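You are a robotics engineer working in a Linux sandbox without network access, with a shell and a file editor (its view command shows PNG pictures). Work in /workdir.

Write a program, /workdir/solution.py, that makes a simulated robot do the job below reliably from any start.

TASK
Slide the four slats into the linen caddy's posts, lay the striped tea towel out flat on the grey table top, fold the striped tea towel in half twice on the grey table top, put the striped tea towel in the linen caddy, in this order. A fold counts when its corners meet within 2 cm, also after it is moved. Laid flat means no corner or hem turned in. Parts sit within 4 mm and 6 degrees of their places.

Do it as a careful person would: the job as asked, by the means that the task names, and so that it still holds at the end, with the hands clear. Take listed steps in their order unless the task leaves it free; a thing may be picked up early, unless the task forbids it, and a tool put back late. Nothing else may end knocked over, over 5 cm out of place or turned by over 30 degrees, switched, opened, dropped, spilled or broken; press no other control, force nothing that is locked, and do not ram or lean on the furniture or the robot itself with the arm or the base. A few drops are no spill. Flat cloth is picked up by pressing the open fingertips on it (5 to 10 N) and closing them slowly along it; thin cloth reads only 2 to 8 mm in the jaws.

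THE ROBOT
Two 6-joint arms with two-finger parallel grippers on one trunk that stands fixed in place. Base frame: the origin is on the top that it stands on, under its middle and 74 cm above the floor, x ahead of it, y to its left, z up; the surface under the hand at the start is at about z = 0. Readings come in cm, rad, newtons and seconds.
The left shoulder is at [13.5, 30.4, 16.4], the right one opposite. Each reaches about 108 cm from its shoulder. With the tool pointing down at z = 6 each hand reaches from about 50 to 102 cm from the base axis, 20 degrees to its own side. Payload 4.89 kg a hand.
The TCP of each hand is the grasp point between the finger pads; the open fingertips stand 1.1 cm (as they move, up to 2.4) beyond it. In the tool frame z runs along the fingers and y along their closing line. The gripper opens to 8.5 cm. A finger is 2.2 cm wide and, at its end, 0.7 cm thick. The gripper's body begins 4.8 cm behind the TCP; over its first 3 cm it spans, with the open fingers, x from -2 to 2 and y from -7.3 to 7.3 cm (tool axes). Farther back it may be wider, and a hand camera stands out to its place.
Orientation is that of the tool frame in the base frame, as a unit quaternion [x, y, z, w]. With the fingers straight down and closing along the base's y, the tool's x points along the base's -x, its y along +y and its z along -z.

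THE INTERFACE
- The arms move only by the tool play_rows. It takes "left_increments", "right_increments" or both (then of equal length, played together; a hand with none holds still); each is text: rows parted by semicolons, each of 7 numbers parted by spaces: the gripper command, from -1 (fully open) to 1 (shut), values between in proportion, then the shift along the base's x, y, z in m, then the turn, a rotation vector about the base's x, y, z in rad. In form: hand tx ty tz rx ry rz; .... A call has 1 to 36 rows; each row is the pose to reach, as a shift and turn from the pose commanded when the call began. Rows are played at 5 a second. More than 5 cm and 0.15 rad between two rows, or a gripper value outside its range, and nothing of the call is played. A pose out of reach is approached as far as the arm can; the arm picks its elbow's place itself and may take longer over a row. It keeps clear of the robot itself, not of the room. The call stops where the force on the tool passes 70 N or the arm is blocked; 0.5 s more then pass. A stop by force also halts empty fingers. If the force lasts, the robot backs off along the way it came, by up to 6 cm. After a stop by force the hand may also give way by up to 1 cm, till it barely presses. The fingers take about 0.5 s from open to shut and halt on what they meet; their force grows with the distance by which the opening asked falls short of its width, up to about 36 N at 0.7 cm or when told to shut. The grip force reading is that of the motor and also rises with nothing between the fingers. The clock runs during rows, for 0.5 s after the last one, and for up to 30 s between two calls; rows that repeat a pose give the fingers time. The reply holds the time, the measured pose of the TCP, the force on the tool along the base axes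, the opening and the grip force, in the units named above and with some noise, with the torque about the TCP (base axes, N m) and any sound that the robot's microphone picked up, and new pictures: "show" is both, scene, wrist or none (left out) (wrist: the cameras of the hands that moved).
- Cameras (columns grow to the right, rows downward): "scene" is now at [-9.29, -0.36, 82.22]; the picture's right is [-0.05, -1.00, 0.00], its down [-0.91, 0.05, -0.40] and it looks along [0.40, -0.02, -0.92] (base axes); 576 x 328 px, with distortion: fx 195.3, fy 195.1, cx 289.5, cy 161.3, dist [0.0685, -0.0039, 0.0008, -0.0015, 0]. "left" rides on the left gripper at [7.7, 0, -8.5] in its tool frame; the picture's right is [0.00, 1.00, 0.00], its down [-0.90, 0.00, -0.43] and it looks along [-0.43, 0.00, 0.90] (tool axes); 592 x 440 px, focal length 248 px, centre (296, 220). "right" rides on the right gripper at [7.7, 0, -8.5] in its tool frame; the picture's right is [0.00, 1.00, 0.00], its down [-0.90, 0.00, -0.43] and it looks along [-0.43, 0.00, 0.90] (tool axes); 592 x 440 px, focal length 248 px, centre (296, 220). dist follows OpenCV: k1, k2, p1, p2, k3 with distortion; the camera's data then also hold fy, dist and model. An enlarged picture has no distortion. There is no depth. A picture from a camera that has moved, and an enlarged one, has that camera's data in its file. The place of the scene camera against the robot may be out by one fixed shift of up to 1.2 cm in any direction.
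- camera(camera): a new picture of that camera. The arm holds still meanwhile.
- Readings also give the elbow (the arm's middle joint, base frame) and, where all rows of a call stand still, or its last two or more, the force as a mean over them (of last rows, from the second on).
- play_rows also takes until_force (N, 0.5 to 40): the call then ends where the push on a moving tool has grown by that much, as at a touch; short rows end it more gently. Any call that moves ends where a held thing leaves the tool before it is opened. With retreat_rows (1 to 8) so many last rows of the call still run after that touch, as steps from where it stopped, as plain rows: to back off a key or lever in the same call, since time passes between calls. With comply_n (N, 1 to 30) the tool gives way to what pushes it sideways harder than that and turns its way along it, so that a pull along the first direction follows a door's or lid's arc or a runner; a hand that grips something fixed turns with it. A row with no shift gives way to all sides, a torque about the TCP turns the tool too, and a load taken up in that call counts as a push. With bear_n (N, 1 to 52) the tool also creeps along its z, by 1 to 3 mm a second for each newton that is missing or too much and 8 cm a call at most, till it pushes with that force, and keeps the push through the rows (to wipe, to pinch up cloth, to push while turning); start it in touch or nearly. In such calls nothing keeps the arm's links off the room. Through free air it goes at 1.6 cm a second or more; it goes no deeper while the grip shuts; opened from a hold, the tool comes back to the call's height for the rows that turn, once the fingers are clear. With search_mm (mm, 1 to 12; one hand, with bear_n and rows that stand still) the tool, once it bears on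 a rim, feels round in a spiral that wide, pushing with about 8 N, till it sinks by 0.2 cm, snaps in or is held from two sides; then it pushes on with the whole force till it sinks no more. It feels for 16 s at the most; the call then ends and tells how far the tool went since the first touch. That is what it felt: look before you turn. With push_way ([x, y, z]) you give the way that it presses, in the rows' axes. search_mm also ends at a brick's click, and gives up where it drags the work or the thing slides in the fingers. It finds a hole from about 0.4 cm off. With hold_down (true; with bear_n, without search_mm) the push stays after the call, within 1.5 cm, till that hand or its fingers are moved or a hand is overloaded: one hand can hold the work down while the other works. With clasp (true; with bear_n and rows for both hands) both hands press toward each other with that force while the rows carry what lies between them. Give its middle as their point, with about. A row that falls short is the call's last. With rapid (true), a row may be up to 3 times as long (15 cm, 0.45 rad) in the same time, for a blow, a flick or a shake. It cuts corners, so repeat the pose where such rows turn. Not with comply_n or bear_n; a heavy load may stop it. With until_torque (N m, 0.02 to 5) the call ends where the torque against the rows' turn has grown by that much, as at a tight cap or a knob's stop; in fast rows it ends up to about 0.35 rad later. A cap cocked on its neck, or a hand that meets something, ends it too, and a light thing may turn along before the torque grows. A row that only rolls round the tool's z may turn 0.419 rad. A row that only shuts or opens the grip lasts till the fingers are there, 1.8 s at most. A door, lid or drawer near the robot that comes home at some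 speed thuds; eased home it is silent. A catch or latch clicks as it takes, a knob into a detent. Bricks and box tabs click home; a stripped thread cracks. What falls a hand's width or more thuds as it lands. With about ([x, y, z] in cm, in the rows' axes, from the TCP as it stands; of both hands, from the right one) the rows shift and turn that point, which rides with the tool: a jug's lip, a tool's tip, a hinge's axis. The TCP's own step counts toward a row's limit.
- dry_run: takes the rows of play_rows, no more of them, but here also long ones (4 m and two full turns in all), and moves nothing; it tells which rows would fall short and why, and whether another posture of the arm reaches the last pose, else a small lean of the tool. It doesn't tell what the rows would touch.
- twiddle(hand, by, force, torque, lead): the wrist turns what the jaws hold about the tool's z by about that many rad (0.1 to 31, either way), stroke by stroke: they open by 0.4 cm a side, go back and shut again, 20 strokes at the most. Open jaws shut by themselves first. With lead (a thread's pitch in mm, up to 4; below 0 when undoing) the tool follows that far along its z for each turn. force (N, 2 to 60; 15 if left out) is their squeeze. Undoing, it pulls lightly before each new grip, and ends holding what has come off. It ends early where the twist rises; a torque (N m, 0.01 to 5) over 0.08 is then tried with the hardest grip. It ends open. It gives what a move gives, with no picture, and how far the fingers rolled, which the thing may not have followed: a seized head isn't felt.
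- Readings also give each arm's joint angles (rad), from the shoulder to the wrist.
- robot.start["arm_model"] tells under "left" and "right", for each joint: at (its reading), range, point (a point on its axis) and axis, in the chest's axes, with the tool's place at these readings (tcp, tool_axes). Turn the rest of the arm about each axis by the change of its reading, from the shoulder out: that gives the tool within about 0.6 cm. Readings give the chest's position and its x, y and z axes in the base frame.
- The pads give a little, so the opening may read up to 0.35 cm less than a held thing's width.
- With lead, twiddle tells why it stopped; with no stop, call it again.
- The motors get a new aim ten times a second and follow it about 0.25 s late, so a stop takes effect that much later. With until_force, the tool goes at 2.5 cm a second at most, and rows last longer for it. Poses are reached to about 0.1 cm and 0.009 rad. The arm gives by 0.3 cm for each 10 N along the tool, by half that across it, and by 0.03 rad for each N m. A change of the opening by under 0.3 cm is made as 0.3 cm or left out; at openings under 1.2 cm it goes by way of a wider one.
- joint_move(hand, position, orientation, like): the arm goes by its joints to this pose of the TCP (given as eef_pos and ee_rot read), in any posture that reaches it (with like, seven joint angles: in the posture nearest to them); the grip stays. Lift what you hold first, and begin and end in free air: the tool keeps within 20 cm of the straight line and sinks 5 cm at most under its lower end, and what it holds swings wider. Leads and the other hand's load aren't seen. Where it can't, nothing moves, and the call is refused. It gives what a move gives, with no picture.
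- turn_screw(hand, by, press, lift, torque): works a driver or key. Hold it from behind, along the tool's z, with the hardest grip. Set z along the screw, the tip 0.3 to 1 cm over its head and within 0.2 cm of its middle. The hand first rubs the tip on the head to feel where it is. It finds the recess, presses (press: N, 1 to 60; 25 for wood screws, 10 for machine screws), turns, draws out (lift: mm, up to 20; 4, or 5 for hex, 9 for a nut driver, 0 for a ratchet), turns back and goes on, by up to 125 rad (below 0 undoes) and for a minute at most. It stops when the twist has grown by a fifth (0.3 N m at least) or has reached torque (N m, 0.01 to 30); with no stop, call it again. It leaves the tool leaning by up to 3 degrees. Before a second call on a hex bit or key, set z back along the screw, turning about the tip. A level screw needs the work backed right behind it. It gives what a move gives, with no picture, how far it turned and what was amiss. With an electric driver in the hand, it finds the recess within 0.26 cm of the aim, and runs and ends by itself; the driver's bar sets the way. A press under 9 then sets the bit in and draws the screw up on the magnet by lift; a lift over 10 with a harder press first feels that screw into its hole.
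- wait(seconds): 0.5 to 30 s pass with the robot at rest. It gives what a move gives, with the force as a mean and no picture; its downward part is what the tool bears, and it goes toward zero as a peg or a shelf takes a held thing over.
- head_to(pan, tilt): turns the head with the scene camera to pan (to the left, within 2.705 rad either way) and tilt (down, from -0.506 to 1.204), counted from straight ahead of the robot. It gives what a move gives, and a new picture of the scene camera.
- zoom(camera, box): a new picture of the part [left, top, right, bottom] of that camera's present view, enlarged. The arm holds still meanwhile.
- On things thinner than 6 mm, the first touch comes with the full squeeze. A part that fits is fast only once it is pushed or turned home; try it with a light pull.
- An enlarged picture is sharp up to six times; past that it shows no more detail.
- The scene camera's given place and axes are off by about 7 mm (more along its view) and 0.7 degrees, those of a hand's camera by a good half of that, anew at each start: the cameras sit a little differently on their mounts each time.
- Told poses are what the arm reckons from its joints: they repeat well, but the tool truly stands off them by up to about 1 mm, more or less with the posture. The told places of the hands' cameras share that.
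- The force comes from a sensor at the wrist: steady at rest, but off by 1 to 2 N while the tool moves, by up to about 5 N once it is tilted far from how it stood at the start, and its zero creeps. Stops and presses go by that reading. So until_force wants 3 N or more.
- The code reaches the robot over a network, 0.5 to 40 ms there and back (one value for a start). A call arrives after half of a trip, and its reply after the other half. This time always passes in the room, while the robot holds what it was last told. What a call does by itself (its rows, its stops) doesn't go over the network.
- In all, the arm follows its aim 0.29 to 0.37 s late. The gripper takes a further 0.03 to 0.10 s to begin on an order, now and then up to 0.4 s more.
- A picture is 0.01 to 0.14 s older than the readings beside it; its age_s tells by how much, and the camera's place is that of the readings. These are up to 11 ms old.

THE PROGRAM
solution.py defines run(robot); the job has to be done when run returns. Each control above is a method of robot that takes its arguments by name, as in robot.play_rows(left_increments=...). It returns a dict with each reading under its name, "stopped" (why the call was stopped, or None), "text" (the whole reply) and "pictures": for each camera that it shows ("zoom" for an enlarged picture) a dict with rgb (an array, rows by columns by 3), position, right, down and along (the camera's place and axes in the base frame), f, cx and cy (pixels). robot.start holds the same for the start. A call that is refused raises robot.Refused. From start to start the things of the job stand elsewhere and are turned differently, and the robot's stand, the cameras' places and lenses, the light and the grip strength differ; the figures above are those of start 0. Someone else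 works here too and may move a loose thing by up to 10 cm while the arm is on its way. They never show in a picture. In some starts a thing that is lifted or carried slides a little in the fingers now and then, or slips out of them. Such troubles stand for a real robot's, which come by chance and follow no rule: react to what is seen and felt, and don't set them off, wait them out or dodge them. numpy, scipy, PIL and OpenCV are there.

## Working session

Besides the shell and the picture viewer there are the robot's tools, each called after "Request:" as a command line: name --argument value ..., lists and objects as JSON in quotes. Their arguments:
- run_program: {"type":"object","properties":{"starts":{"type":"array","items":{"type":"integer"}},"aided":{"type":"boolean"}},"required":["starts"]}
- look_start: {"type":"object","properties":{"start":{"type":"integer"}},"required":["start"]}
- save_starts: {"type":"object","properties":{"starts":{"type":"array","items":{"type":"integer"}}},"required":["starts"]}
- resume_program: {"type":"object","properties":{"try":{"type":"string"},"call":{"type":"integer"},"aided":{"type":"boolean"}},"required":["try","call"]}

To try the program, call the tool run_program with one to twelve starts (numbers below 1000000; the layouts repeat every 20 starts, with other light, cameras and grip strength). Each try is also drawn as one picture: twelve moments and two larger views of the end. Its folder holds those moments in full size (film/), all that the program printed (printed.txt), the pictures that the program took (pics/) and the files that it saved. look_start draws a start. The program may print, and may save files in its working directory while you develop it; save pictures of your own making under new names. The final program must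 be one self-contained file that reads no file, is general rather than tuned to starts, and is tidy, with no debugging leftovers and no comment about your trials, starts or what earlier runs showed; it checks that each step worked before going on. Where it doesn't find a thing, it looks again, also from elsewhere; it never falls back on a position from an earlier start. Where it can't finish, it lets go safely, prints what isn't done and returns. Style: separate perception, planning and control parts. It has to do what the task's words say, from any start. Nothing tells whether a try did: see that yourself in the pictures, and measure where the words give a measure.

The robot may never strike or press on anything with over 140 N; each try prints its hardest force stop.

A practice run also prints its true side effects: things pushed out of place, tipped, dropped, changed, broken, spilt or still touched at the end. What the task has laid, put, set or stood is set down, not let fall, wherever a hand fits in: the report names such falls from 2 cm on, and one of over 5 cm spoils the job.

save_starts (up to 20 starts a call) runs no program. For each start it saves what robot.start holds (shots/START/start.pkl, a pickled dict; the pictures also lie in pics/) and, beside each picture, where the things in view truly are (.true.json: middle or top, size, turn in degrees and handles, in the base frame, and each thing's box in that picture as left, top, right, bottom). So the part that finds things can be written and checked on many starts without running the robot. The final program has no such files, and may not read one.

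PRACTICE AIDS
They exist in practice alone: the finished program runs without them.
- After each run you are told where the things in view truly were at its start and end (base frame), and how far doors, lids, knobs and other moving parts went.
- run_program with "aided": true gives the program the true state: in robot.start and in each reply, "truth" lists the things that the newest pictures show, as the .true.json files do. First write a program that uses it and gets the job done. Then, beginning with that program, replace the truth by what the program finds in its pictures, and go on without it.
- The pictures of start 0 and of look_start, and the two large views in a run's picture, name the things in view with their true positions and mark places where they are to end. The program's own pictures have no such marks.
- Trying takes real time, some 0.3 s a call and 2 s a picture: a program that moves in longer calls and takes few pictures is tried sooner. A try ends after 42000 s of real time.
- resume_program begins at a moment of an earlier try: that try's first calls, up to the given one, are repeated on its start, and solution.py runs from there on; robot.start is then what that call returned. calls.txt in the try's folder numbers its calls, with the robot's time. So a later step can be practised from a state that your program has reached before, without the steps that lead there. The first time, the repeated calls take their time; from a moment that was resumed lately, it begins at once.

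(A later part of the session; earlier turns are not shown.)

```bash
cd /workdir && python3 -c "
import json,pickle
for s in range(20):
    t=json.load(open(f'shots/{s}/pics/000_scene.true.json'))['things']
    d=pickle.load(open(f'shots/{s}/start.pkl','rb'))
    print('==',s, d['left_eef_pos'],d['right_eef_pos'],d['head pan, tilt'],d['chest position'], d['left_joint angles'], d['right_joint angles'])
    for x in t:
        print('   ',x['name'],{k:v for k,v in x.items() if k not in('name','box','corners','tilt')})
"; python3 -c "
import numpy,scipy,cv2,PIL;print(numpy.__version__,scipy.__version__,cv2.__version__,PIL.__version__)"; python3 -c "import torch"; python3 -c "import mujoco"; python3 -c "import matplotlib"; which gcc g++
```

```text
== 0 [39.27, 47.56, 29.92] [47.42, 0.71, 29.67] [-0.054, 1.157] [-0.01, 0.0, 16.4] [-0.574, -0.445, 0.0, 2.032, 1.588, 1.571, -0.574] [0.574, 0.215, 0.0, 1.459, 1.672, 1.573, 0.574]
    linen caddy {'centre': [49.2, 16.6, 3.2], 'size': [23.5, 29.5, 6.4], 'yaw': 97.0, 'foot_top_z': [0.0, 6.4]}
    long green slat {'centre': [45.5, 32.9, 3.3], 'size': [25.9, 0.6, 5.0], 'yaw': 180.0, 'foot_top_z': [0.8, 5.8]}
    short green slat {'centre': [45.5, 36.3, 3.3], 'size': [19.9, 0.6, 5.0], 'yaw': 180.0, 'foot_top_z': [0.8, 5.8]}
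    short green slat {'centre': [45.5, 39.7, 3.3], 'size': [19.9, 0.6, 5.0], 'yaw': 180.0, 'foot_top_z': [0.8, 5.8]}
    long green slat {'centre': [45.5, 43.1, 3.3], 'size': [25.9, 0.6, 5.0], 'yaw': 180.0, 'foot_top_z': [0.8, 5.8]}
    striped tea towel {'centre': [44.3, -17.4, 2.1], 'top_z': 6.2, 'own_corners': [[32.4, -19.8, 0.1], [35.9, -10.3, 0.1], [41.0, -10.1, 0.1], [53.1, -24.0, 0.1]], 'lies_open': 0.21}
    grey table top {'top': [27.0, -1.0, 0.0], 'size': [118.9, 79.0], 'yaw': 90.0}
    linen caddy {'top': [49.2, 16.6, 0.8], 'size': [20.9, 26.9], 'yaw': 97.0}
    slat rack {'centre': [45.5, 38.0, 1.1], 'size': [12.5, 28.0, 2.2], 'yaw': 90.0, 'foot_top_z': [0.0, 2.2]}
== 1 [62.82, 43.73, 24.68] [54.81, -11.87, 30.27] [-0.25, 1.171] [0.01, -0.0, 16.4] [-0.269, 0.169, 0.0, 1.644, 1.813, 1.571, -0.271] [0.318, 0.159, 0.0, 1.511, 1.672, 1.569, 0.318]
    linen caddy {'centre': [46.4, 8.1, 3.2], 'size': [23.5, 29.5, 6.4], 'yaw': 91.0, 'foot_top_z': [0.0, 6.4]}
    long green slat {'centre': [46.7, 23.8, 3.3], 'size': [25.9, 0.6, 5.0], 'yaw': -177.0, 'foot_top_z': [0.8, 5.8]}
    short green slat {'centre': [46.6, 27.2, 3.3], 'size': [19.9, 0.6, 5.0], 'yaw': -177.0, 'foot_top_z': [0.8, 5.8]}
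    short green slat {'centre': [46.4, 30.5, 3.3], 'size': [19.9, 0.6, 5.0], 'yaw': -177.0, 'foot_top_z': [0.8, 5.8]}
    long green slat {'centre': [46.2, 33.9, 3.3], 'size': [25.9, 0.6, 5.0], 'yaw': -177.0, 'foot_top_z': [0.8, 5.8]}
    striped tea towel {'centre': [44.3, -27.4, 2.1], 'top_z': 6.2, 'own_corners': [[32.4, -29.8, 0.1], [35.9, -20.3, 0.1], [41.0, -20.1, 0.1], [53.1, -34.0, 0.1]], 'lies_open': 0.21}
    grey table top {'top': [27.0, -11.0, 0.0], 'size': [118.9, 79.0], 'yaw': 90.0}
    linen caddy {'top': [46.4, 8.1, 0.8], 'size': [20.9, 26.9], 'yaw': 91.0}
    slat rack {'centre': [46.5, 28.9, 1.1], 'size': [12.5, 28.0, 2.2], 'yaw': 93.0, 'foot_top_z': [0.0, 2.2]}
== 2 [64.3, 35.98, 26.0] [54.07, -14.98, 28.45] [-0.265, 1.175] [-0.0, 0.02, 16.4] [-0.127, 0.204, 0.0, 1.567, 1.772, 1.571, -0.129] [0.267, 0.112, 0.0, 1.613, 1.724, 1.571, 0.269]
    linen caddy {'centre': [46.8, 7.6, 3.2], 'size': [23.5, 29.5, 6.4], 'yaw': 90.0, 'foot_top_z': [0.0, 6.4]}
    long green slat {'centre': [46.1, 24.2, 3.3], 'size': [25.9, 0.6, 5.0], 'yaw': 174.0, 'foot_top_z': [0.8, 5.8]}
    short green slat {'centre': [46.5, 27.6, 3.3], 'size': [19.9, 0.6, 5.0], 'yaw': 174.0, 'foot_top_z': [0.8, 5.8]}
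    short green slat {'centre': [46.9, 30.9, 3.3], 'size': [19.9, 0.6, 5.0], 'yaw': 174.0, 'foot_top_z': [0.8, 5.8]}
    long green slat {'centre': [47.2, 34.3, 3.3], 'size': [25.9, 0.6, 5.0], 'yaw': 174.0, 'foot_top_z': [0.8, 5.8]}
    striped tea towel {'centre': [44.3, -27.4, 2.1], 'top_z': 6.2, 'own_corners': [[32.4, -29.8, 0.1], [35.9, -20.3, 0.1], [41.0, -20.1, 0.1], [53.1, -34.0, 0.1]], 'lies_open': 0.21}
    grey table top {'top': [27.0, -11.0, 0.0], 'size': [118.9, 79.0], 'yaw': 90.0}
    linen caddy {'top': [46.8, 7.6, 0.8], 'size': [20.9, 26.9], 'yaw': 90.0}
    slat rack {'centre': [46.7, 29.3, 1.1], 'size': [12.5, 28.0, 2.2], 'yaw': 84.0, 'foot_top_z': [0.0, 2.2]}
== 3 [52.23, 32.06, 30.4] [55.57, -7.71, 29.54] [-0.141, 1.185] [0.01, -0.02, 16.4] [-0.077, -0.086, 0.0, 1.763, 1.677, 1.571, -0.077] [0.38, 0.232, 0.0, 1.442, 1.676, 1.569, 0.382]
    linen caddy {'centre': [46.7, 8.1, 3.2], 'size': [23.5, 29.5, 6.4], 'yaw': 89.0, 'foot_top_z': [0.0, 6.4]}
    long green slat {'centre': [48.4, 23.8, 3.3], 'size': [25.9, 0.6, 5.0], 'yaw': -178.0, 'foot_top_z': [0.8, 5.8]}
    short green slat {'centre': [48.3, 27.2, 3.3], 'size': [19.9, 0.6, 5.0], 'yaw': -178.0, 'foot_top_z': [0.8, 5.8]}
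    short green slat {'centre': [48.2, 30.6, 3.3], 'size': [19.9, 0.6, 5.0], 'yaw': -178.0, 'foot_top_z': [0.8, 5.8]}
    long green slat {'centre': [48.1, 34.0, 3.3], 'size': [25.9, 0.6, 5.0], 'yaw': -178.0, 'foot_top_z': [0.8, 5.8]}
    striped tea towel {'centre': [44.3, -27.4, 2.1], 'top_z': 6.2, 'own_corners': [[32.4, -29.8, 0.1], [35.9, -20.3, 0.1], [41.0, -20.1, 0.1], [53.1, -34.0, 0.1]], 'lies_open': 0.21}
    grey table top {'top': [27.0, -11.0, 0.0], 'size': [118.9, 79.0], 'yaw': 90.0}
    linen caddy {'top': [46.7, 8.1, 0.8], 'size': [20.9, 26.9], 'yaw': 89.0}
    slat rack {'centre': [48.2, 28.9, 1.1], 'size': [12.5, 28.0, 2.2], 'yaw': 92.0, 'foot_top_z': [0.0, 2.2]}
== 4 [53.68, 46.49, 31.3] [38.8, 1.65, 32.98] [-0.112, 1.155] [0.01, -0.01, 16.4] [-0.379, -0.073, 0.0, 1.728, 1.655, 1.571, -0.379] [0.679, 0.089, 0.0, 1.522, 1.611, 1.571, 0.679]
    linen caddy {'centre': [54.1, 16.8, 3.2], 'size': [23.5, 29.5, 6.4], 'yaw': 93.0, 'foot_top_z': [0.0, 6.4]}
    long green slat {'centre': [47.8, 34.2, 3.3], 'size': [25.9, 0.6, 5.0], 'yaw': -173.0, 'foot_top_z': [0.8, 5.8]}
    short green slat {'centre': [47.4, 37.6, 3.3], 'size': [19.9, 0.6, 5.0], 'yaw': -173.0, 'foot_top_z': [0.8, 5.8]}
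    short green slat {'centre': [47.0, 41.0, 3.3], 'size': [19.9, 0.6, 5.0], 'yaw': -173.0, 'foot_top_z': [0.8, 5.8]}
    long green slat {'centre': [46.6, 44.3, 3.3], 'size': [25.9, 0.6, 5.0], 'yaw': -173.0, 'foot_top_z': [0.8, 5.8]}
    striped tea towel {'centre': [49.3, -17.4, 2.1], 'top_z': 6.2, 'own_corners': [[37.4, -19.8, 0.1], [40.9, -10.3, 0.1], [46.0, -10.1, 0.1], [58.1, -24.0, 0.1]], 'lies_open': 0.21}
    grey table top {'top': [32.0, -1.0, 0.0], 'size': [118.9, 79.0], 'yaw': 90.0}
    linen caddy {'top': [54.1, 16.8, 0.8], 'size': [20.9, 26.9], 'yaw': 93.0}
    slat rack {'centre': [47.2, 39.3, 1.1], 'size': [12.5, 28.0, 2.2], 'yaw': 97.0, 'foot_top_z': [0.0, 2.2]}
== 5 [50.99, 32.18, 24.49] [55.68, -6.85, 27.61] [-0.058, 1.122] [0.0, 0.01, 16.4] [-0.08, -0.089, 0.0, 1.92, 1.829, 1.571, -0.08] [0.394, 0.251, 0.0, 1.466, 1.719, 1.571, 0.394]
    linen caddy {'centre': [45.5, 7.5, 3.2], 'size': [23.5, 29.5, 6.4], 'yaw': 90.0, 'foot_top_z': [0.0, 6.4]}
    long green slat {'centre': [42.3, 23.8, 3.3], 'size': [25.9, 0.6, 5.0], 'yaw': 176.0, 'foot_top_z': [0.8, 5.8]}
    short green slat {'centre': [42.6, 27.2, 3.3], 'size': [19.9, 0.6, 5.0], 'yaw': 176.0, 'foot_top_z': [0.8, 5.8]}
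    short green slat {'centre': [42.8, 30.6, 3.3], 'size': [19.9, 0.6, 5.0], 'yaw': 176.0, 'foot_top_z': [0.8, 5.8]}
    long green slat {'centre': [43.0, 34.0, 3.3], 'size': [25.9, 0.6, 5.0], 'yaw': 176.0, 'foot_top_z': [0.8, 5.8]}
    striped tea towel {'centre': [44.3, -27.4, 2.1], 'top_z': 6.2, 'own_corners': [[32.4, -29.8, 0.1], [35.9, -20.3, 0.1], [41.0, -20.1, 0.1], [53.1, -34.0, 0.1]], 'lies_open': 0.21}
    grey table top {'top': [27.0, -11.0, 0.0], 'size': [118.9, 79.0], 'yaw': 90.0}
    linen caddy {'top': [45.5, 7.5, 0.8], 'size': [20.9, 26.9], 'yaw': 90.0}
    slat rack {'centre': [42.7, 28.9, 1.1], 'size': [12.5, 28.0, 2.2], 'yaw': 86.0, 'foot_top_z': [0.0, 2.2]}
== 6 [58.99, 47.83, 27.55] [54.2, -14.49, 30.06] [-0.227, 1.189] [0.02, -0.0, 16.39] [-0.365, 0.072, 0.0, 1.681, 1.751, 1.571, -0.363] [0.274, 0.115, 0.0, 1.567, 1.684, 1.569, 0.276]
    linen caddy {'centre': [45.5, 7.5, 3.2], 'size': [23.5, 29.5, 6.4], 'yaw': 90.0, 'foot_top_z': [0.0, 6.4]}
    long green slat {'centre': [44.4, 23.2, 3.3], 'size': [25.9, 0.6, 5.0], 'yaw': -176.0, 'foot_top_z': [0.8, 5.8]}
    short green slat {'centre': [44.2, 26.6, 3.3], 'size': [19.9, 0.6, 5.0], 'yaw': -176.0, 'foot_top_z': [0.8, 5.8]}
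    short green slat {'centre': [44.0, 30.0, 3.3], 'size': [19.9, 0.6, 5.0], 'yaw': -176.0, 'foot_top_z': [0.8, 5.8]}
    long green slat {'centre': [43.8, 33.4, 3.3], 'size': [25.9, 0.6, 5.0], 'yaw': -176.0, 'foot_top_z': [0.8, 5.8]}
    striped tea towel {'centre': [44.3, -27.4, 2.1], 'top_z': 6.2, 'own_corners': [[32.4, -29.8, 0.1], [35.9, -20.3, 0.1], [41.0, -20.1, 0.1], [53.1, -34.0, 0.1]], 'lies_open': 0.21}
    grey table top {'top': [27.0, -11.0, 0.0], 'size': [118.9, 79.0], 'yaw': 90.0}
    linen caddy {'top': [45.5, 7.5, 0.8], 'size': [20.9, 26.9], 'yaw': 90.0}
    slat rack {'centre': [44.1, 28.3, 1.1], 'size': [12.5, 28.0, 2.2], 'yaw': 94.0, 'foot_top_z': [0.0, 2.2]}
== 7 [52.92, 34.88, 33.38] [60.26, -16.44, 24.18] [-0.206, 1.232] [0.01, -0.01, 16.4] [-0.138, -0.087, 0.0, 1.688, 1.6, 1.569, -0.141] [0.215, 0.246, 0.0, 1.564, 1.81, 1.571, 0.215]
    linen caddy {'centre': [40.5, 7.5, 3.2], 'size': [23.5, 29.5, 6.4], 'yaw': 90.0, 'foot_top_z': [0.0, 6.4]}
    long green slat {'centre': [42.6, 23.0, 3.3], 'size': [25.9, 0.6, 5.0], 'yaw': -178.0, 'foot_top_z': [0.8, 5.8]}
    short green slat {'centre': [42.5, 26.4, 3.3], 'size': [19.9, 0.6, 5.0], 'yaw': -178.0, 'foot_top_z': [0.8, 5.8]}
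    short green slat {'centre': [42.4, 29.8, 3.3], 'size': [19.9, 0.6, 5.0], 'yaw': -178.0, 'foot_top_z': [0.8, 5.8]}
    long green slat {'centre': [42.3, 33.2, 3.3], 'size': [25.9, 0.6, 5.0], 'yaw': -178.0, 'foot_top_z': [0.8, 5.8]}
    striped tea towel {'centre': [39.3, -27.4, 2.1], 'top_z': 6.2, 'own_corners': [[27.4, -29.8, 0.1], [30.9, -20.3, 0.1], [36.0, -20.1, 0.1], [48.1, -34.0, 0.1]], 'lies_open': 0.21}
    grey table top {'top': [22.0, -11.0, 0.0], 'size': [118.9, 79.0], 'yaw': 90.0}
    linen caddy {'top': [40.5, 7.5, 0.8], 'size': [20.9, 26.9], 'yaw': 90.0}
    slat rack {'centre': [42.4, 28.1, 1.1], 'size': [12.5, 28.0, 2.2], 'yaw': 92.0, 'foot_top_z': [0.0, 2.2]}
== 8 [62.67, 42.39, 31.71] [58.79, -13.92, 28.54] [-0.056, 1.136] [-0.0, 0.01, 16.39] [-0.246, 0.141, 0.0, 1.496, 1.635, 1.571, -0.246] [0.264, 0.223, 0.0, 1.478, 1.702, 1.571, 0.262]
    linen caddy {'centre': [48.4, 7.9, 3.2], 'size': [23.5, 29.5, 6.4], 'yaw': 92.0, 'foot_top_z': [0.0, 6.4]}
    long green slat {'centre': [44.3, 23.7, 3.3], 'size': [25.9, 0.6, 5.0], 'yaw': -179.0, 'foot_top_z': [0.8, 5.8]}
    short green slat {'centre': [44.3, 27.1, 3.3], 'size': [19.9, 0.6, 5.0], 'yaw': -179.0, 'foot_top_z': [0.8, 5.8]}
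    short green slat {'centre': [44.2, 30.5, 3.3], 'size': [19.9, 0.6, 5.0], 'yaw': -179.0, 'foot_top_z': [0.8, 5.8]}
    long green slat {'centre': [44.2, 33.9, 3.3], 'size': [25.9, 0.6, 5.0], 'yaw': -179.0, 'foot_top_z': [0.8, 5.8]}
    striped tea towel {'centre': [44.3, -27.4, 2.1], 'top_z': 6.2, 'own_corners': [[32.4, -29.8, 0.1], [35.9, -20.3, 0.1], [41.0, -20.1, 0.1], [53.1, -34.0, 0.1]], 'lies_open': 0.21}
    grey table top {'top': [27.0, -11.0, 0.0], 'size': [118.9, 79.0], 'yaw': 90.0}
    linen caddy {'top': [48.4, 7.9, 0.8], 'size': [20.9, 26.9], 'yaw': 92.0}
    slat rack {'centre': [44.3, 28.8, 1.1], 'size': [12.5, 28.0, 2.2], 'yaw': 91.0, 'foot_top_z': [0.0, 2.2]}
== 9 [50.05, 42.06, 31.22] [57.76, -15.64, 28.69] [-0.278, 1.204] [0.01, 0.0, 16.4] [-0.311, -0.171, 0.0, 1.815, 1.646, 1.571, -0.312] [0.239, 0.182, 0.0, 1.525, 1.707, 1.571, 0.237]
    linen caddy {'centre': [40.5, 7.5, 3.2], 'size': [23.5, 29.5, 6.4], 'yaw': 90.0, 'foot_top_z': [0.0, 6.4]}
    long green slat {'centre': [38.7, 22.7, 3.3], 'size': [25.9, 0.6, 5.0], 'yaw': -179.0, 'foot_top_z': [0.8, 5.8]}
    short green slat {'centre': [38.7, 26.1, 3.3], 'size': [19.9, 0.6, 5.0], 'yaw': -179.0, 'foot_top_z': [0.8, 5.8]}
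    short green slat {'centre': [38.6, 29.5, 3.3], 'size': [19.9, 0.6, 5.0], 'yaw': -179.0, 'foot_top_z': [0.8, 5.8]}
    long green slat {'centre': [38.6, 32.9, 3.3], 'size': [25.9, 0.6, 5.0], 'yaw': -179.0, 'foot_top_z': [0.8, 5.8]}
    striped tea towel {'centre': [39.3, -27.4, 2.1], 'top_z': 6.2, 'own_corners': [[27.4, -29.8, 0.1], [30.9, -20.3, 0.1], [36.0, -20.1, 0.1], [48.1, -34.0, 0.1]], 'lies_open': 0.21}
    grey table top {'top': [22.0, -11.0, 0.0], 'size': [118.9, 79.0], 'yaw': 90.0}
    linen caddy {'top': [40.5, 7.5, 0.8], 'size': [20.9, 26.9], 'yaw': 90.0}
    slat rack {'centre': [38.7, 27.8, 1.1], 'size': [12.5, 28.0, 2.2], 'yaw': 91.0, 'foot_top_z': [0.0, 2.2]}
== 10 [55.75, 33.76, 25.46] [55.15, -10.78, 27.66] [-0.222, 1.147] [0.01, 0.01, 16.41] [-0.105, 0.012, 0.0, 1.796, 1.808, 1.571, -0.105] [0.333, 0.187, 0.0, 1.545, 1.735, 1.571, 0.333]
    linen caddy {'centre': [45.5, 7.5, 3.2], 'size': [23.5, 29.5, 6.4], 'yaw': 90.0, 'foot_top_z': [0.0, 6.4]}
    long green slat {'centre': [42.0, 23.6, 3.3], 'size': [25.9, 0.6, 5.0], 'yaw': 176.0, 'foot_top_z': [0.8, 5.8]}
    short green slat {'centre': [42.3, 27.0, 3.3], 'size': [19.9, 0.6, 5.0], 'yaw': 176.0, 'foot_top_z': [0.8, 5.8]}
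    short green slat {'centre': [42.5, 30.4, 3.3], 'size': [19.9, 0.6, 5.0], 'yaw': 176.0, 'foot_top_z': [0.8, 5.8]}
    long green slat {'centre': [42.8, 33.8, 3.3], 'size': [25.9, 0.6, 5.0], 'yaw': 176.0, 'foot_top_z': [0.8, 5.8]}
    striped tea towel {'centre': [44.3, -27.4, 2.1], 'top_z': 6.2, 'own_corners': [[32.4, -29.8, 0.1], [35.9, -20.3, 0.1], [41.0, -20.1, 0.1], [53.1, -34.0, 0.1]], 'lies_open': 0.21}
    grey table top {'top': [27.0, -11.0, 0.0], 'size': [118.9, 79.0], 'yaw': 90.0}
    linen caddy {'top': [45.5, 7.5, 0.8], 'size': [20.9, 26.9], 'yaw': 90.0}
    slat rack {'centre': [42.4, 28.7, 1.1], 'size': [12.5, 28.0, 2.2], 'yaw': 86.0, 'foot_top_z': [0.0, 2.2]}
== 11 [65.47, 46.83, 29.58] [55.3, -9.25, 33.42] [-0.271, 1.213] [-0.0, 0.0, 16.42] [-0.309, 0.216, 0.0, 1.459, 1.676, 1.571, -0.309] [0.358, 0.201, 0.0, 1.381, 1.581, 1.571, 0.36]
    linen caddy {'centre': [45.5, 7.5, 3.2], 'size': [23.5, 29.5, 6.4], 'yaw': 90.0, 'foot_top_z': [0.0, 6.4]}
    long green slat {'centre': [42.7, 23.5, 3.3], 'size': [25.9, 0.6, 5.0], 'yaw': -174.0, 'foot_top_z': [0.8, 5.8]}
    short green slat {'centre': [42.3, 26.9, 3.3], 'size': [19.9, 0.6, 5.0], 'yaw': -174.0, 'foot_top_z': [0.8, 5.8]}
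    short green slat {'centre': [41.9, 30.3, 3.3], 'size': [19.9, 0.6, 5.0], 'yaw': -174.0, 'foot_top_z': [0.8, 5.8]}
    long green slat {'centre': [41.6, 33.7, 3.3], 'size': [25.9, 0.6, 5.0], 'yaw': -174.0, 'foot_top_z': [0.8, 5.8]}
    striped tea towel {'centre': [44.3, -27.4, 2.1], 'top_z': 6.2, 'own_corners': [[32.4, -29.8, 0.1], [35.9, -20.3, 0.1], [41.0, -20.1, 0.1], [53.1, -34.0, 0.1]], 'lies_open': 0.21}
    grey table top {'top': [27.0, -11.0, 0.0], 'size': [118.9, 79.0], 'yaw': 90.0}
    linen caddy {'top': [45.5, 7.5, 0.8], 'size': [20.9, 26.9], 'yaw': 90.0}
    slat rack {'centre': [42.1, 28.6, 1.1], 'size': [12.5, 28.0, 2.2], 'yaw': 96.0, 'foot_top_z': [0.0, 2.2]}
== 12 [60.95, 35.85, 25.63] [63.34, -20.71, 29.17] [-0.19, 1.168] [0.01, -0.03, 16.39] [-0.134, 0.127, 0.0, 1.669, 1.796, 1.571, -0.134] [0.134, 0.255, 0.0, 1.422, 1.677, 1.571, 0.134]
    linen caddy {'centre': [50.5, 7.5, 3.2], 'size': [23.5, 29.5, 6.4], 'yaw': 90.0, 'foot_top_z': [0.0, 6.4]}
    long green slat {'centre': [52.8, 23.3, 3.3], 'size': [25.9, 0.6, 5.0], 'yaw': 177.0, 'foot_top_z': [0.8, 5.8]}
    short green slat {'centre': [53.0, 26.7, 3.3], 'size': [19.9, 0.6, 5.0], 'yaw': 177.0, 'foot_top_z': [0.8, 5.8]}
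    short green slat {'centre': [53.1, 30.1, 3.3], 'size': [19.9, 0.6, 5.0], 'yaw': 177.0, 'foot_top_z': [0.8, 5.8]}
    long green slat {'centre': [53.3, 33.5, 3.3], 'size': [25.9, 0.6, 5.0], 'yaw': 177.0, 'foot_top_z': [0.8, 5.8]}
    striped tea towel {'centre': [49.3, -27.4, 2.1], 'top_z': 6.2, 'own_corners': [[37.4, -29.8, 0.1], [40.9, -20.3, 0.1], [46.0, -20.1, 0.1], [58.1, -34.0, 0.1]], 'lies_open': 0.21}
    grey table top {'top': [32.0, -11.0, 0.0], 'size': [118.9, 79.0], 'yaw': 90.0}
    linen caddy {'top': [50.5, 7.5, 0.8], 'size': [20.9, 26.9], 'yaw': 90.0}
    slat rack {'centre': [53.0, 28.4, 1.1], 'size': [12.5, 28.0, 2.2], 'yaw': 87.0, 'foot_top_z': [0.0, 2.2]}
== 13 [52.19, 39.89, 32.67] [55.41, -8.74, 34.36] [-0.185, 1.197] [-0.0, 0.02, 16.38] [-0.25, -0.115, 0.0, 1.731, 1.614, 1.571, -0.25] [0.367, 0.209, 0.0, 1.346, 1.555, 1.571, 0.367]
    linen caddy {'centre': [49.4, 6.6, 3.2], 'size': [23.5, 29.5, 6.4], 'yaw': 89.0, 'foot_top_z': [0.0, 6.4]}
    long green slat {'centre': [48.6, 23.6, 3.3], 'size': [25.9, 0.6, 5.0], 'yaw': 171.0, 'foot_top_z': [0.8, 5.8]}
    short green slat {'centre': [49.1, 27.0, 3.3], 'size': [19.9, 0.6, 5.0], 'yaw': 171.0, 'foot_top_z': [0.8, 5.8]}
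    short green slat {'centre': [49.6, 30.3, 3.3], 'size': [19.9, 0.6, 5.0], 'yaw': 171.0, 'foot_top_z': [0.8, 5.8]}
    long green slat {'centre': [50.2, 33.7, 3.3], 'size': [25.9, 0.6, 5.0], 'yaw': 171.0, 'foot_top_z': [0.8, 5.8]}
    striped tea towel {'centre': [44.3, -27.4, 2.1], 'top_z': 6.2, 'own_corners': [[32.4, -29.8, 0.1], [35.9, -20.3, 0.1], [41.0, -20.1, 0.1], [53.1, -34.0, 0.1]], 'lies_open': 0.21}
    grey table top {'top': [27.0, -11.0, 0.0], 'size': [118.9, 79.0], 'yaw': 90.0}
    linen caddy {'top': [49.4, 6.6, 0.8], 'size': [20.9, 26.9], 'yaw': 89.0}
    slat rack {'centre': [49.4, 28.7, 1.1], 'size': [12.5, 28.0, 2.2], 'yaw': 81.0, 'foot_top_z': [0.0, 2.2]}
== 14 [56.86, 35.16, 30.04] [55.55, -7.92, 32.28] [-0.124, 1.07] [0.01, 0.01, 16.38] [-0.131, 0.014, 0.0, 1.676, 1.689, 1.571, -0.133] [0.379, 0.225, 0.0, 1.379, 1.604, 1.571, 0.379]
    linen caddy {'centre': [50.5, 7.5, 3.2], 'size': [23.5, 29.5, 6.4], 'yaw': 90.0, 'foot_top_z': [0.0, 6.4]}
    long green slat {'centre': [52.5, 23.0, 3.3], 'size': [25.9, 0.6, 5.0], 'yaw': 176.0, 'foot_top_z': [0.8, 5.8]}
    short green slat {'centre': [52.8, 26.4, 3.3], 'size': [19.9, 0.6, 5.0], 'yaw': 176.0, 'foot_top_z': [0.8, 5.8]}
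    short green slat {'centre': [53.0, 29.8, 3.3], 'size': [19.9, 0.6, 5.0], 'yaw': 176.0, 'foot_top_z': [0.8, 5.8]}
    long green slat {'centre': [53.3, 33.2, 3.3], 'size': [25.9, 0.6, 5.0], 'yaw': 176.0, 'foot_top_z': [0.8, 5.8]}
    striped tea towel {'centre': [49.3, -27.4, 2.1], 'top_z': 6.2, 'own_corners': [[37.4, -29.8, 0.1], [40.9, -20.3, 0.1], [46.0, -20.1, 0.1], [58.1, -34.0, 0.1]], 'lies_open': 0.21}
    grey table top {'top': [32.0, -11.0, 0.0], 'size': [118.9, 79.0], 'yaw': 90.0}
    linen caddy {'top': [50.5, 7.5, 0.8], 'size': [20.9, 26.9], 'yaw': 90.0}
    slat rack {'centre': [52.9, 28.1, 1.1], 'size': [12.5, 28.0, 2.2], 'yaw': 86.0, 'foot_top_z': [0.0, 2.2]}
== 15 [57.82, 31.12, 30.75] [53.68, -16.45, 26.86] [-0.398, 1.201] [0.01, -0.02, 16.4] [-0.049, 0.051, 0.0, 1.62, 1.67, 1.571, -0.051] [0.243, 0.093, 0.0, 1.676, 1.77, 1.571, 0.244]
    linen caddy {'centre': [45.5, 7.5, 3.2], 'size': [23.5, 29.5, 6.4], 'yaw': 90.0, 'foot_top_z': [0.0, 6.4]}
    long green slat {'centre': [43.8, 22.6, 3.3], 'size': [25.9, 0.6, 5.0], 'yaw': -179.0, 'foot_top_z': [0.8, 5.8]}
    short green slat {'centre': [43.7, 26.0, 3.3], 'size': [19.9, 0.6, 5.0], 'yaw': -179.0, 'foot_top_z': [0.8, 5.8]}
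    short green slat {'centre': [43.6, 29.4, 3.3], 'size': [19.9, 0.6, 5.0], 'yaw': -179.0, 'foot_top_z': [0.8, 5.8]}
    long green slat {'centre': [43.6, 32.8, 3.3], 'size': [25.9, 0.6, 5.0], 'yaw': -179.0, 'foot_top_z': [0.8, 5.8]}
    striped tea towel {'centre': [44.3, -27.4, 2.1], 'top_z': 6.2, 'own_corners': [[32.4, -29.8, 0.1], [35.9, -20.3, 0.1], [41.0, -20.1, 0.1], [53.1, -34.0, 0.1]], 'lies_open': 0.21}
    grey table top {'top': [27.0, -11.0, 0.0], 'size': [118.9, 79.0], 'yaw': 90.0}
    linen caddy {'top': [45.5, 7.5, 0.8], 'size': [20.9, 26.9], 'yaw': 90.0}
    slat rack {'centre': [43.7, 27.7, 1.1], 'size': [12.5, 28.0, 2.2], 'yaw': 91.0, 'foot_top_z': [0.0, 2.2]}
== 16 [63.13, 39.75, 28.01] [55.47, -8.24, 29.65] [-0.204, 1.206] [-0.0, -0.01, 16.39] [-0.197, 0.162, 0.0, 1.566, 1.726, 1.571, -0.197] [0.374, 0.222, 0.0, 1.45, 1.674, 1.569, 0.374]
    linen caddy {'centre': [45.5, 7.5, 3.2], 'size': [23.5, 29.5, 6.4], 'yaw': 90.0, 'foot_top_z': [0.0, 6.4]}
    long green slat {'centre': [46.4, 24.2, 3.3], 'size': [25.9, 0.6, 5.0], 'yaw': 180.0, 'foot_top_z': [0.8, 5.8]}
    short green slat {'centre': [46.4, 27.6, 3.3], 'size': [19.9, 0.6, 5.0], 'yaw': 180.0, 'foot_top_z': [0.8, 5.8]}
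    short green slat {'centre': [46.4, 31.0, 3.3], 'size': [19.9, 0.6, 5.0], 'yaw': 180.0, 'foot_top_z': [0.8, 5.8]}
    long green slat {'centre': [46.5, 34.4, 3.3], 'size': [25.9, 0.6, 5.0], 'yaw': 180.0, 'foot_top_z': [0.8, 5.8]}
    striped tea towel {'centre': [44.3, -27.4, 2.1], 'top_z': 6.2, 'own_corners': [[32.4, -29.8, 0.1], [35.9, -20.3, 0.1], [41.0, -20.1, 0.1], [53.1, -34.0, 0.1]], 'lies_open': 0.21}
    grey table top {'top': [27.0, -11.0, 0.0], 'size': [118.9, 79.0], 'yaw': 90.0}
    linen caddy {'top': [45.5, 7.5, 0.8], 'size': [20.9, 26.9], 'yaw': 90.0}
    slat rack {'centre': [46.4, 29.3, 1.1], 'size': [12.5, 28.0, 2.2], 'yaw': 90.0, 'foot_top_z': [0.0, 2.2]}
== 17 [47.94, 29.11, 32.93] [55.62, -7.33, 29.04] [-0.253, 1.211] [0.01, 0.0, 16.4] [-0.012, -0.175, 0.0, 1.773, 1.597, 1.571, -0.012] [0.386, 0.237, 0.0, 1.447, 1.688, 1.569, 0.387]
    linen caddy {'centre': [45.5, 7.5, 3.2], 'size': [23.5, 29.5, 6.4], 'yaw': 90.0, 'foot_top_z': [0.0, 6.4]}
    long green slat {'centre': [43.5, 23.1, 3.3], 'size': [25.9, 0.6, 5.0], 'yaw': 179.0, 'foot_top_z': [0.8, 5.8]}
    short green slat {'centre': [43.6, 26.5, 3.3], 'size': [19.9, 0.6, 5.0], 'yaw': 179.0, 'foot_top_z': [0.8, 5.8]}
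    short green slat {'centre': [43.6, 29.9, 3.3], 'size': [19.9, 0.6, 5.0], 'yaw': 179.0, 'foot_top_z': [0.8, 5.8]}
    long green slat {'centre': [43.7, 33.3, 3.3], 'size': [25.9, 0.6, 5.0], 'yaw': 179.0, 'foot_top_z': [0.8, 5.8]}
    striped tea towel {'centre': [44.3, -27.4, 2.1], 'top_z': 6.2, 'own_corners': [[32.4, -29.8, 0.1], [35.9, -20.3, 0.1], [41.0, -20.1, 0.1], [53.1, -34.0, 0.1]], 'lies_open': 0.21}
    grey table top {'top': [27.0, -11.0, 0.0], 'size': [118.9, 79.0], 'yaw': 90.0}
    linen caddy {'top': [45.5, 7.5, 0.8], 'size': [20.9, 26.9], 'yaw': 90.0}
    slat rack {'centre': [43.6, 28.2, 1.1], 'size': [12.5, 28.0, 2.2], 'yaw': 89.0, 'foot_top_z': [0.0, 2.2]}
== 18 [60.25, 46.52, 26.02] [59.2, -13.24, 25.67] [-0.173, 1.199] [-0.02, -0.02, 16.4] [-0.333, 0.105, 0.0, 1.682, 1.787, 1.571, -0.332] [0.272, 0.251, 0.0, 1.517, 1.766, 1.571, 0.272]
    linen caddy {'centre': [45.5, 7.5, 3.2], 'size': [23.5, 29.5, 6.4], 'yaw': 90.0, 'foot_top_z': [0.0, 6.4]}
    long green slat {'centre': [45.8, 23.0, 3.3], 'size': [25.9, 0.6, 5.0], 'yaw': -177.0, 'foot_top_z': [0.8, 5.8]}
    short green slat {'centre': [45.6, 26.4, 3.3], 'size': [19.9, 0.6, 5.0], 'yaw': -177.0, 'foot_top_z': [0.8, 5.8]}
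    short green slat {'centre': [45.5, 29.8, 3.3], 'size': [19.9, 0.6, 5.0], 'yaw': -177.0, 'foot_top_z': [0.8, 5.8]}
    long green slat {'centre': [45.3, 33.2, 3.3], 'size': [25.9, 0.6, 5.0], 'yaw': -177.0, 'foot_top_z': [0.8, 5.8]}
    striped tea towel {'centre': [44.3, -27.4, 2.1], 'top_z': 6.2, 'own_corners': [[32.4, -29.8, 0.1], [35.9, -20.3, 0.1], [41.0, -20.1, 0.1], [53.1, -34.0, 0.1]], 'lies_open': 0.21}
    grey table top {'top': [27.0, -11.0, 0.0], 'size': [118.9, 79.0], 'yaw': 90.0}
    linen caddy {'top': [45.5, 7.5, 0.8], 'size': [20.9, 26.9], 'yaw': 90.0}
    slat rack {'centre': [45.6, 28.1, 1.1], 'size': [12.5, 28.0, 2.2], 'yaw': 93.0, 'foot_top_z': [0.0, 2.2]}
== 19 [48.51, 28.13, 32.27] [62.7, -16.53, 24.96] [-0.222, 1.204] [0.01, -0.02, 16.41] [0.01, -0.154, 0.0, 1.773, 1.62, 1.571, 0.01] [0.204, 0.293, 0.0, 1.48, 1.775, 1.571, 0.204]
    linen caddy {'centre': [49.2, 6.7, 3.2], 'size': [23.5, 29.5, 6.4], 'yaw': 93.0, 'foot_top_z': [0.0, 6.4]}
    long green slat {'centre': [49.6, 23.0, 3.3], 'size': [25.9, 0.6, 5.0], 'yaw': 179.0, 'foot_top_z': [0.8, 5.8]}
    short green slat {'centre': [49.6, 26.4, 3.3], 'size': [19.9, 0.6, 5.0], 'yaw': 179.0, 'foot_top_z': [0.8, 5.8]}
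    short green slat {'centre': [49.6, 29.8, 3.3], 'size': [19.9, 0.6, 5.0], 'yaw': 179.0, 'foot_top_z': [0.8, 5.8]}
    long green slat {'centre': [49.7, 33.2, 3.3], 'size': [25.9, 0.6, 5.0], 'yaw': 179.0, 'foot_top_z': [0.8, 5.8]}
    striped tea towel {'centre': [44.3, -27.4, 2.1], 'top_z': 6.2, 'own_corners': [[32.4, -29.8, 0.1], [35.9, -20.3, 0.1], [41.0, -20.1, 0.1], [53.1, -34.0, 0.1]], 'lies_open': 0.21}
    grey table top {'top': [27.0, -11.0, 0.0], 'size': [118.9, 79.0], 'yaw': 90.0}
    linen caddy {'top': [49.2, 6.7, 0.8], 'size': [20.9, 26.9], 'yaw': 93.0}
    slat rack {'centre': [49.6, 28.1, 1.1], 'size': [12.5, 28.0, 2.2], 'yaw': 89.0, 'foot_top_z': [0.0, 2.2]}
2.3.5 1.16.1 4.12.0 12.3.0Traceback (most recent call last):
  File "<string>", line 1, in <module>
    import torch
ModuleNotFoundError: No module named 'torch'
Traceback (most recent call last):
  File "<string>", line 1, in <module>
    import matplotlib
ModuleNotFoundError: No module named 'matplotlib'
which: no gcc in (/usr/local/sbin:/usr/local/bin:/usr/sbin:/usr/bin:/sbin:/bin)
which: no g++ in (/usr/local/sbin:/usr/local/bin:/usr/sbin:/usr/bin:/sbin:/bin)
```

```bash
cd /workdir && mkdir -p v && python3 -c "
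import pickle,numpy as np,cv2
ims=[pickle.load(open(f'shots/{s}/start.pkl','rb'))['pictures']['scene']['rgb'] for s in range(20)]
for k in range(2):
    a=ims[k*10:k*10+10]+[ims[0]*0]*2
    m=np.vstack([np.hstack(a[i*3:i*3+3]) for i in range(4)])
    cv2.imwrite(f'v/scenes{k}.png',m[...,::-1])
"
```

```text
(no output)
```

View /workdir/v/scenes0.png

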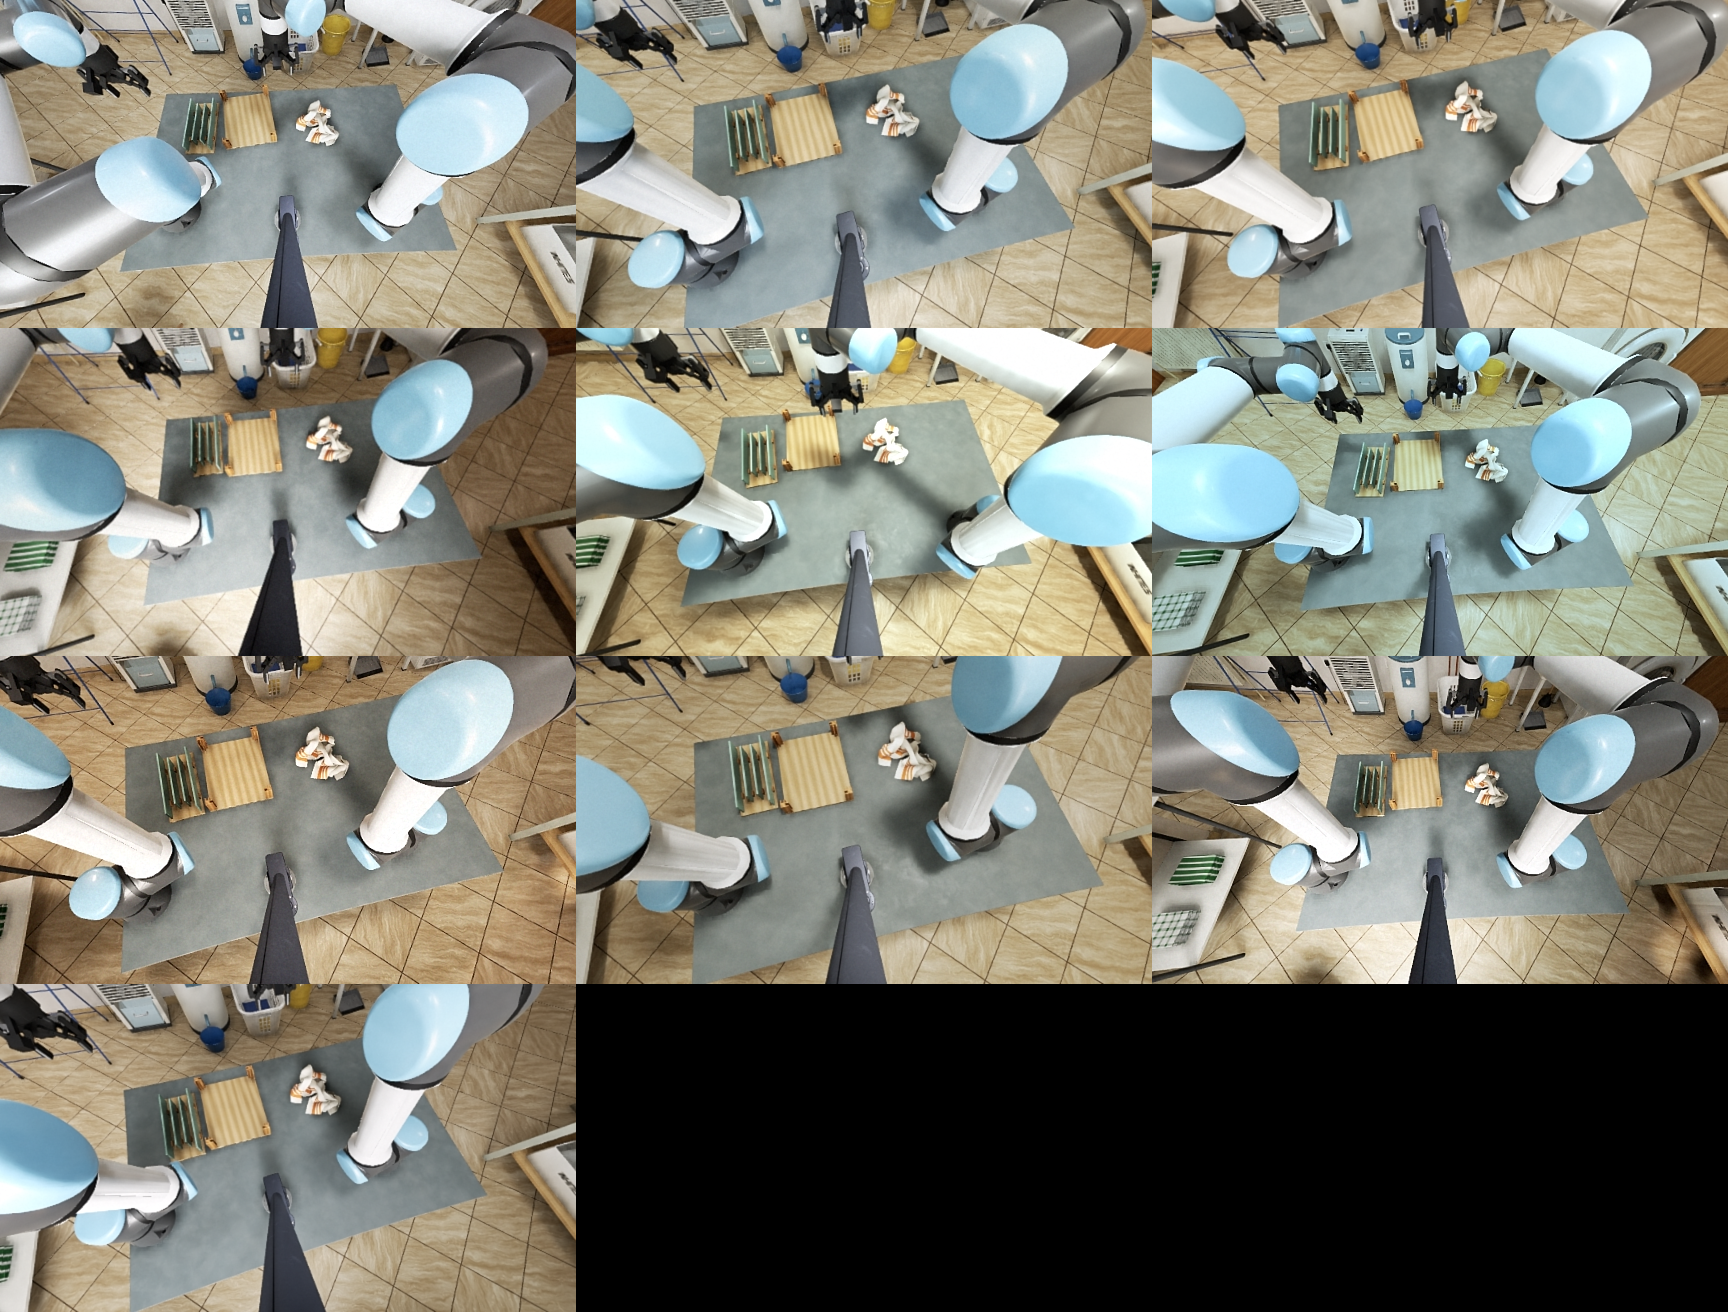

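```bash
mkdir -p /workdir/dev && cd /workdir && cat > dev/base0.py <<'EOF'
import numpy as np, cv2, pickle, time, os, sys
from scipy.spatial.transform import Rotation as Rot
DOWN = Rot.from_quat([0,1,0,0])
def ori(yaw=0., pitch=0., roll=0.):
    return Rot.from_euler('z',yaw,degrees=True)*Rot.from_euler('y',pitch,degrees=True)*Rot.from_euler('x',roll,degrees=True)*DOWN
class Rig:
    def __init__(s, robot):
        s.r=robot; s.last=robot.start
        s.p={h:np.array(s.last[h+'_eef_pos'],float) for h in('left','right')}
        s.R={h:Rot.from_quat(s.last[h+'_ee_rot']) for h in('left','right')}
        s.g={h:(1. if s.last[h+'_opening']<1 else float(np.clip(1-2*s.last[h+'_opening']/8.5,-1,1))) for h in('left','right')}
        s.n=0
    def sync(s,h):
        s.p[h]=np.array(s.last[h+'_eef_pos'],float); s.R[h]=Rot.from_quat(s.last[h+'_ee_rot'])
    def move(s, step=4., turn=0.14, hold=0, **kw):
        T={h:kw.pop(h) for h in('left','right') if h in kw}
        n=1
        for h,t in T.items():
            p,R,g=(list(t)+[None,None])[:3]
            p=s.p[h] if p is None else np.array(p,float); R=s.R[h] if R is None else R; g=s.g[h] if g is None else g
            T[h]=(s.p[h].copy(),s.R[h],p-s.p[h],(R*s.R[h].inv()).as_rotvec(),s.g[h],g)
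            n=max(n,int(np.ceil(np.linalg.norm(T[h][2])/step)),int(np.ceil(np.linalg.norm(T[h][3])/turn)))
        n=max(n,kw.pop('n',1))
        fr=[(i+1)/n for i in range(n)]+[1.]*hold
        for k in range(0,len(fr),36):
            a={}
            for h,(p0,R0,dp,rv,g0,g) in T.items():
                rows=[]
                for f in fr[k:k+36]:
                    p=p0+f*dp; R=Rot.from_rotvec(f*rv)*R0
                    rows.append(' '.join('%.5f'%v for v in [g0+(g-g0)*f,*((p-s.p[h])/100),*(R*s.R[h].inv()).as_rotvec()]))
                a[h+'_increments']=';'.join(rows); s.p[h]=p; s.R[h]=R; s.g[h]=g
            s.last=s.r.play_rows(**a,**kw)
            if s.last['stopped'] or 'bear_n' in kw:
                print('STOP',s.last['stopped'])
                for h in T: s.sync(h)
                break
        for h in T: print('t=%.1f'%s.last['clock'],h,'cmd',s.p[h].round(2),'is',s.last[h+'_eef_pos'],'F',s.last[h+'_wrist_force'],'op',s.last[h+'_opening'],s.last[h+'_grip_force'],'q',s.last[h+'_joint angles'])
        return s.last
    def snap(s,cam,box=None,name=None):
        r=s.r.camera(camera=cam) if box is None else s.r.zoom(camera=cam,box=[int(b) for b in box])
        pic=r['pictures'][cam if box is None else 'zoom']
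        s.n+=1
        pickle.dump(dict(pic=pic,reply={k:v for k,v in r.items() if k!='pictures'},last={k:v for k,v in s.last.items() if k!='pictures'},cam=cam,box=box),open('snap_%s.pkl'%(name or '%03d'%s.n),'wb'))
        s.truth=r.get('truth')
        return pic
def proj(pic,P):
    d=np.asarray(P,float)-pic['position']
    return np.stack([pic['cx']+pic['f']*(d@pic['right'])/(d@pic['along']),pic['cy']+pic['f']*(d@pic['down'])/(d@pic['along'])],-1)
EOF
cat > dev/e1.py <<'EOF'
def run(robot):
    print(os.getcwd(), sys.version)
    g=Rig(robot); t0=time.time()
    print(robot.start.get('truth'))
    g.move(right=([44,-25,25],ori(0,15)),left=([44,30,24],ori(0,15)))
    print(g.last['text'])
    g.snap('left'); g.snap('right')
    p=g.snap('scene',[170,70,360,170]); print({k:v for k,v in p.items() if k!='rgb'},p['rgb'].shape)
    g.move(right=([44,-18,14],ori(0,20)),left=([42,27,10],ori(0,0)))
    g.snap('right'); p=g.snap('left')
    for P in([35,25.5,6.4],[33,33,5]):
        u,v=proj(p,P); q=g.snap('left',[u-50,v-37,u+50,v+37]); print({k:v for k,v in q.items() if k!='rgb'},q['rgb'].shape)
    g.move(left=([28,20,6],ori(30,-20)),right=([30,-18,10],ori(0,-10)))
    p=g.snap('left'); g.snap('right')
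    u,v=proj(p,[35,25.5,4]); g.snap('left',[u-100,v-74,u+100,v+74])
    print(time.time()-t0)
EOF
cat dev/base0.py dev/e1.py > solution.py
```

```text
(no output)
```

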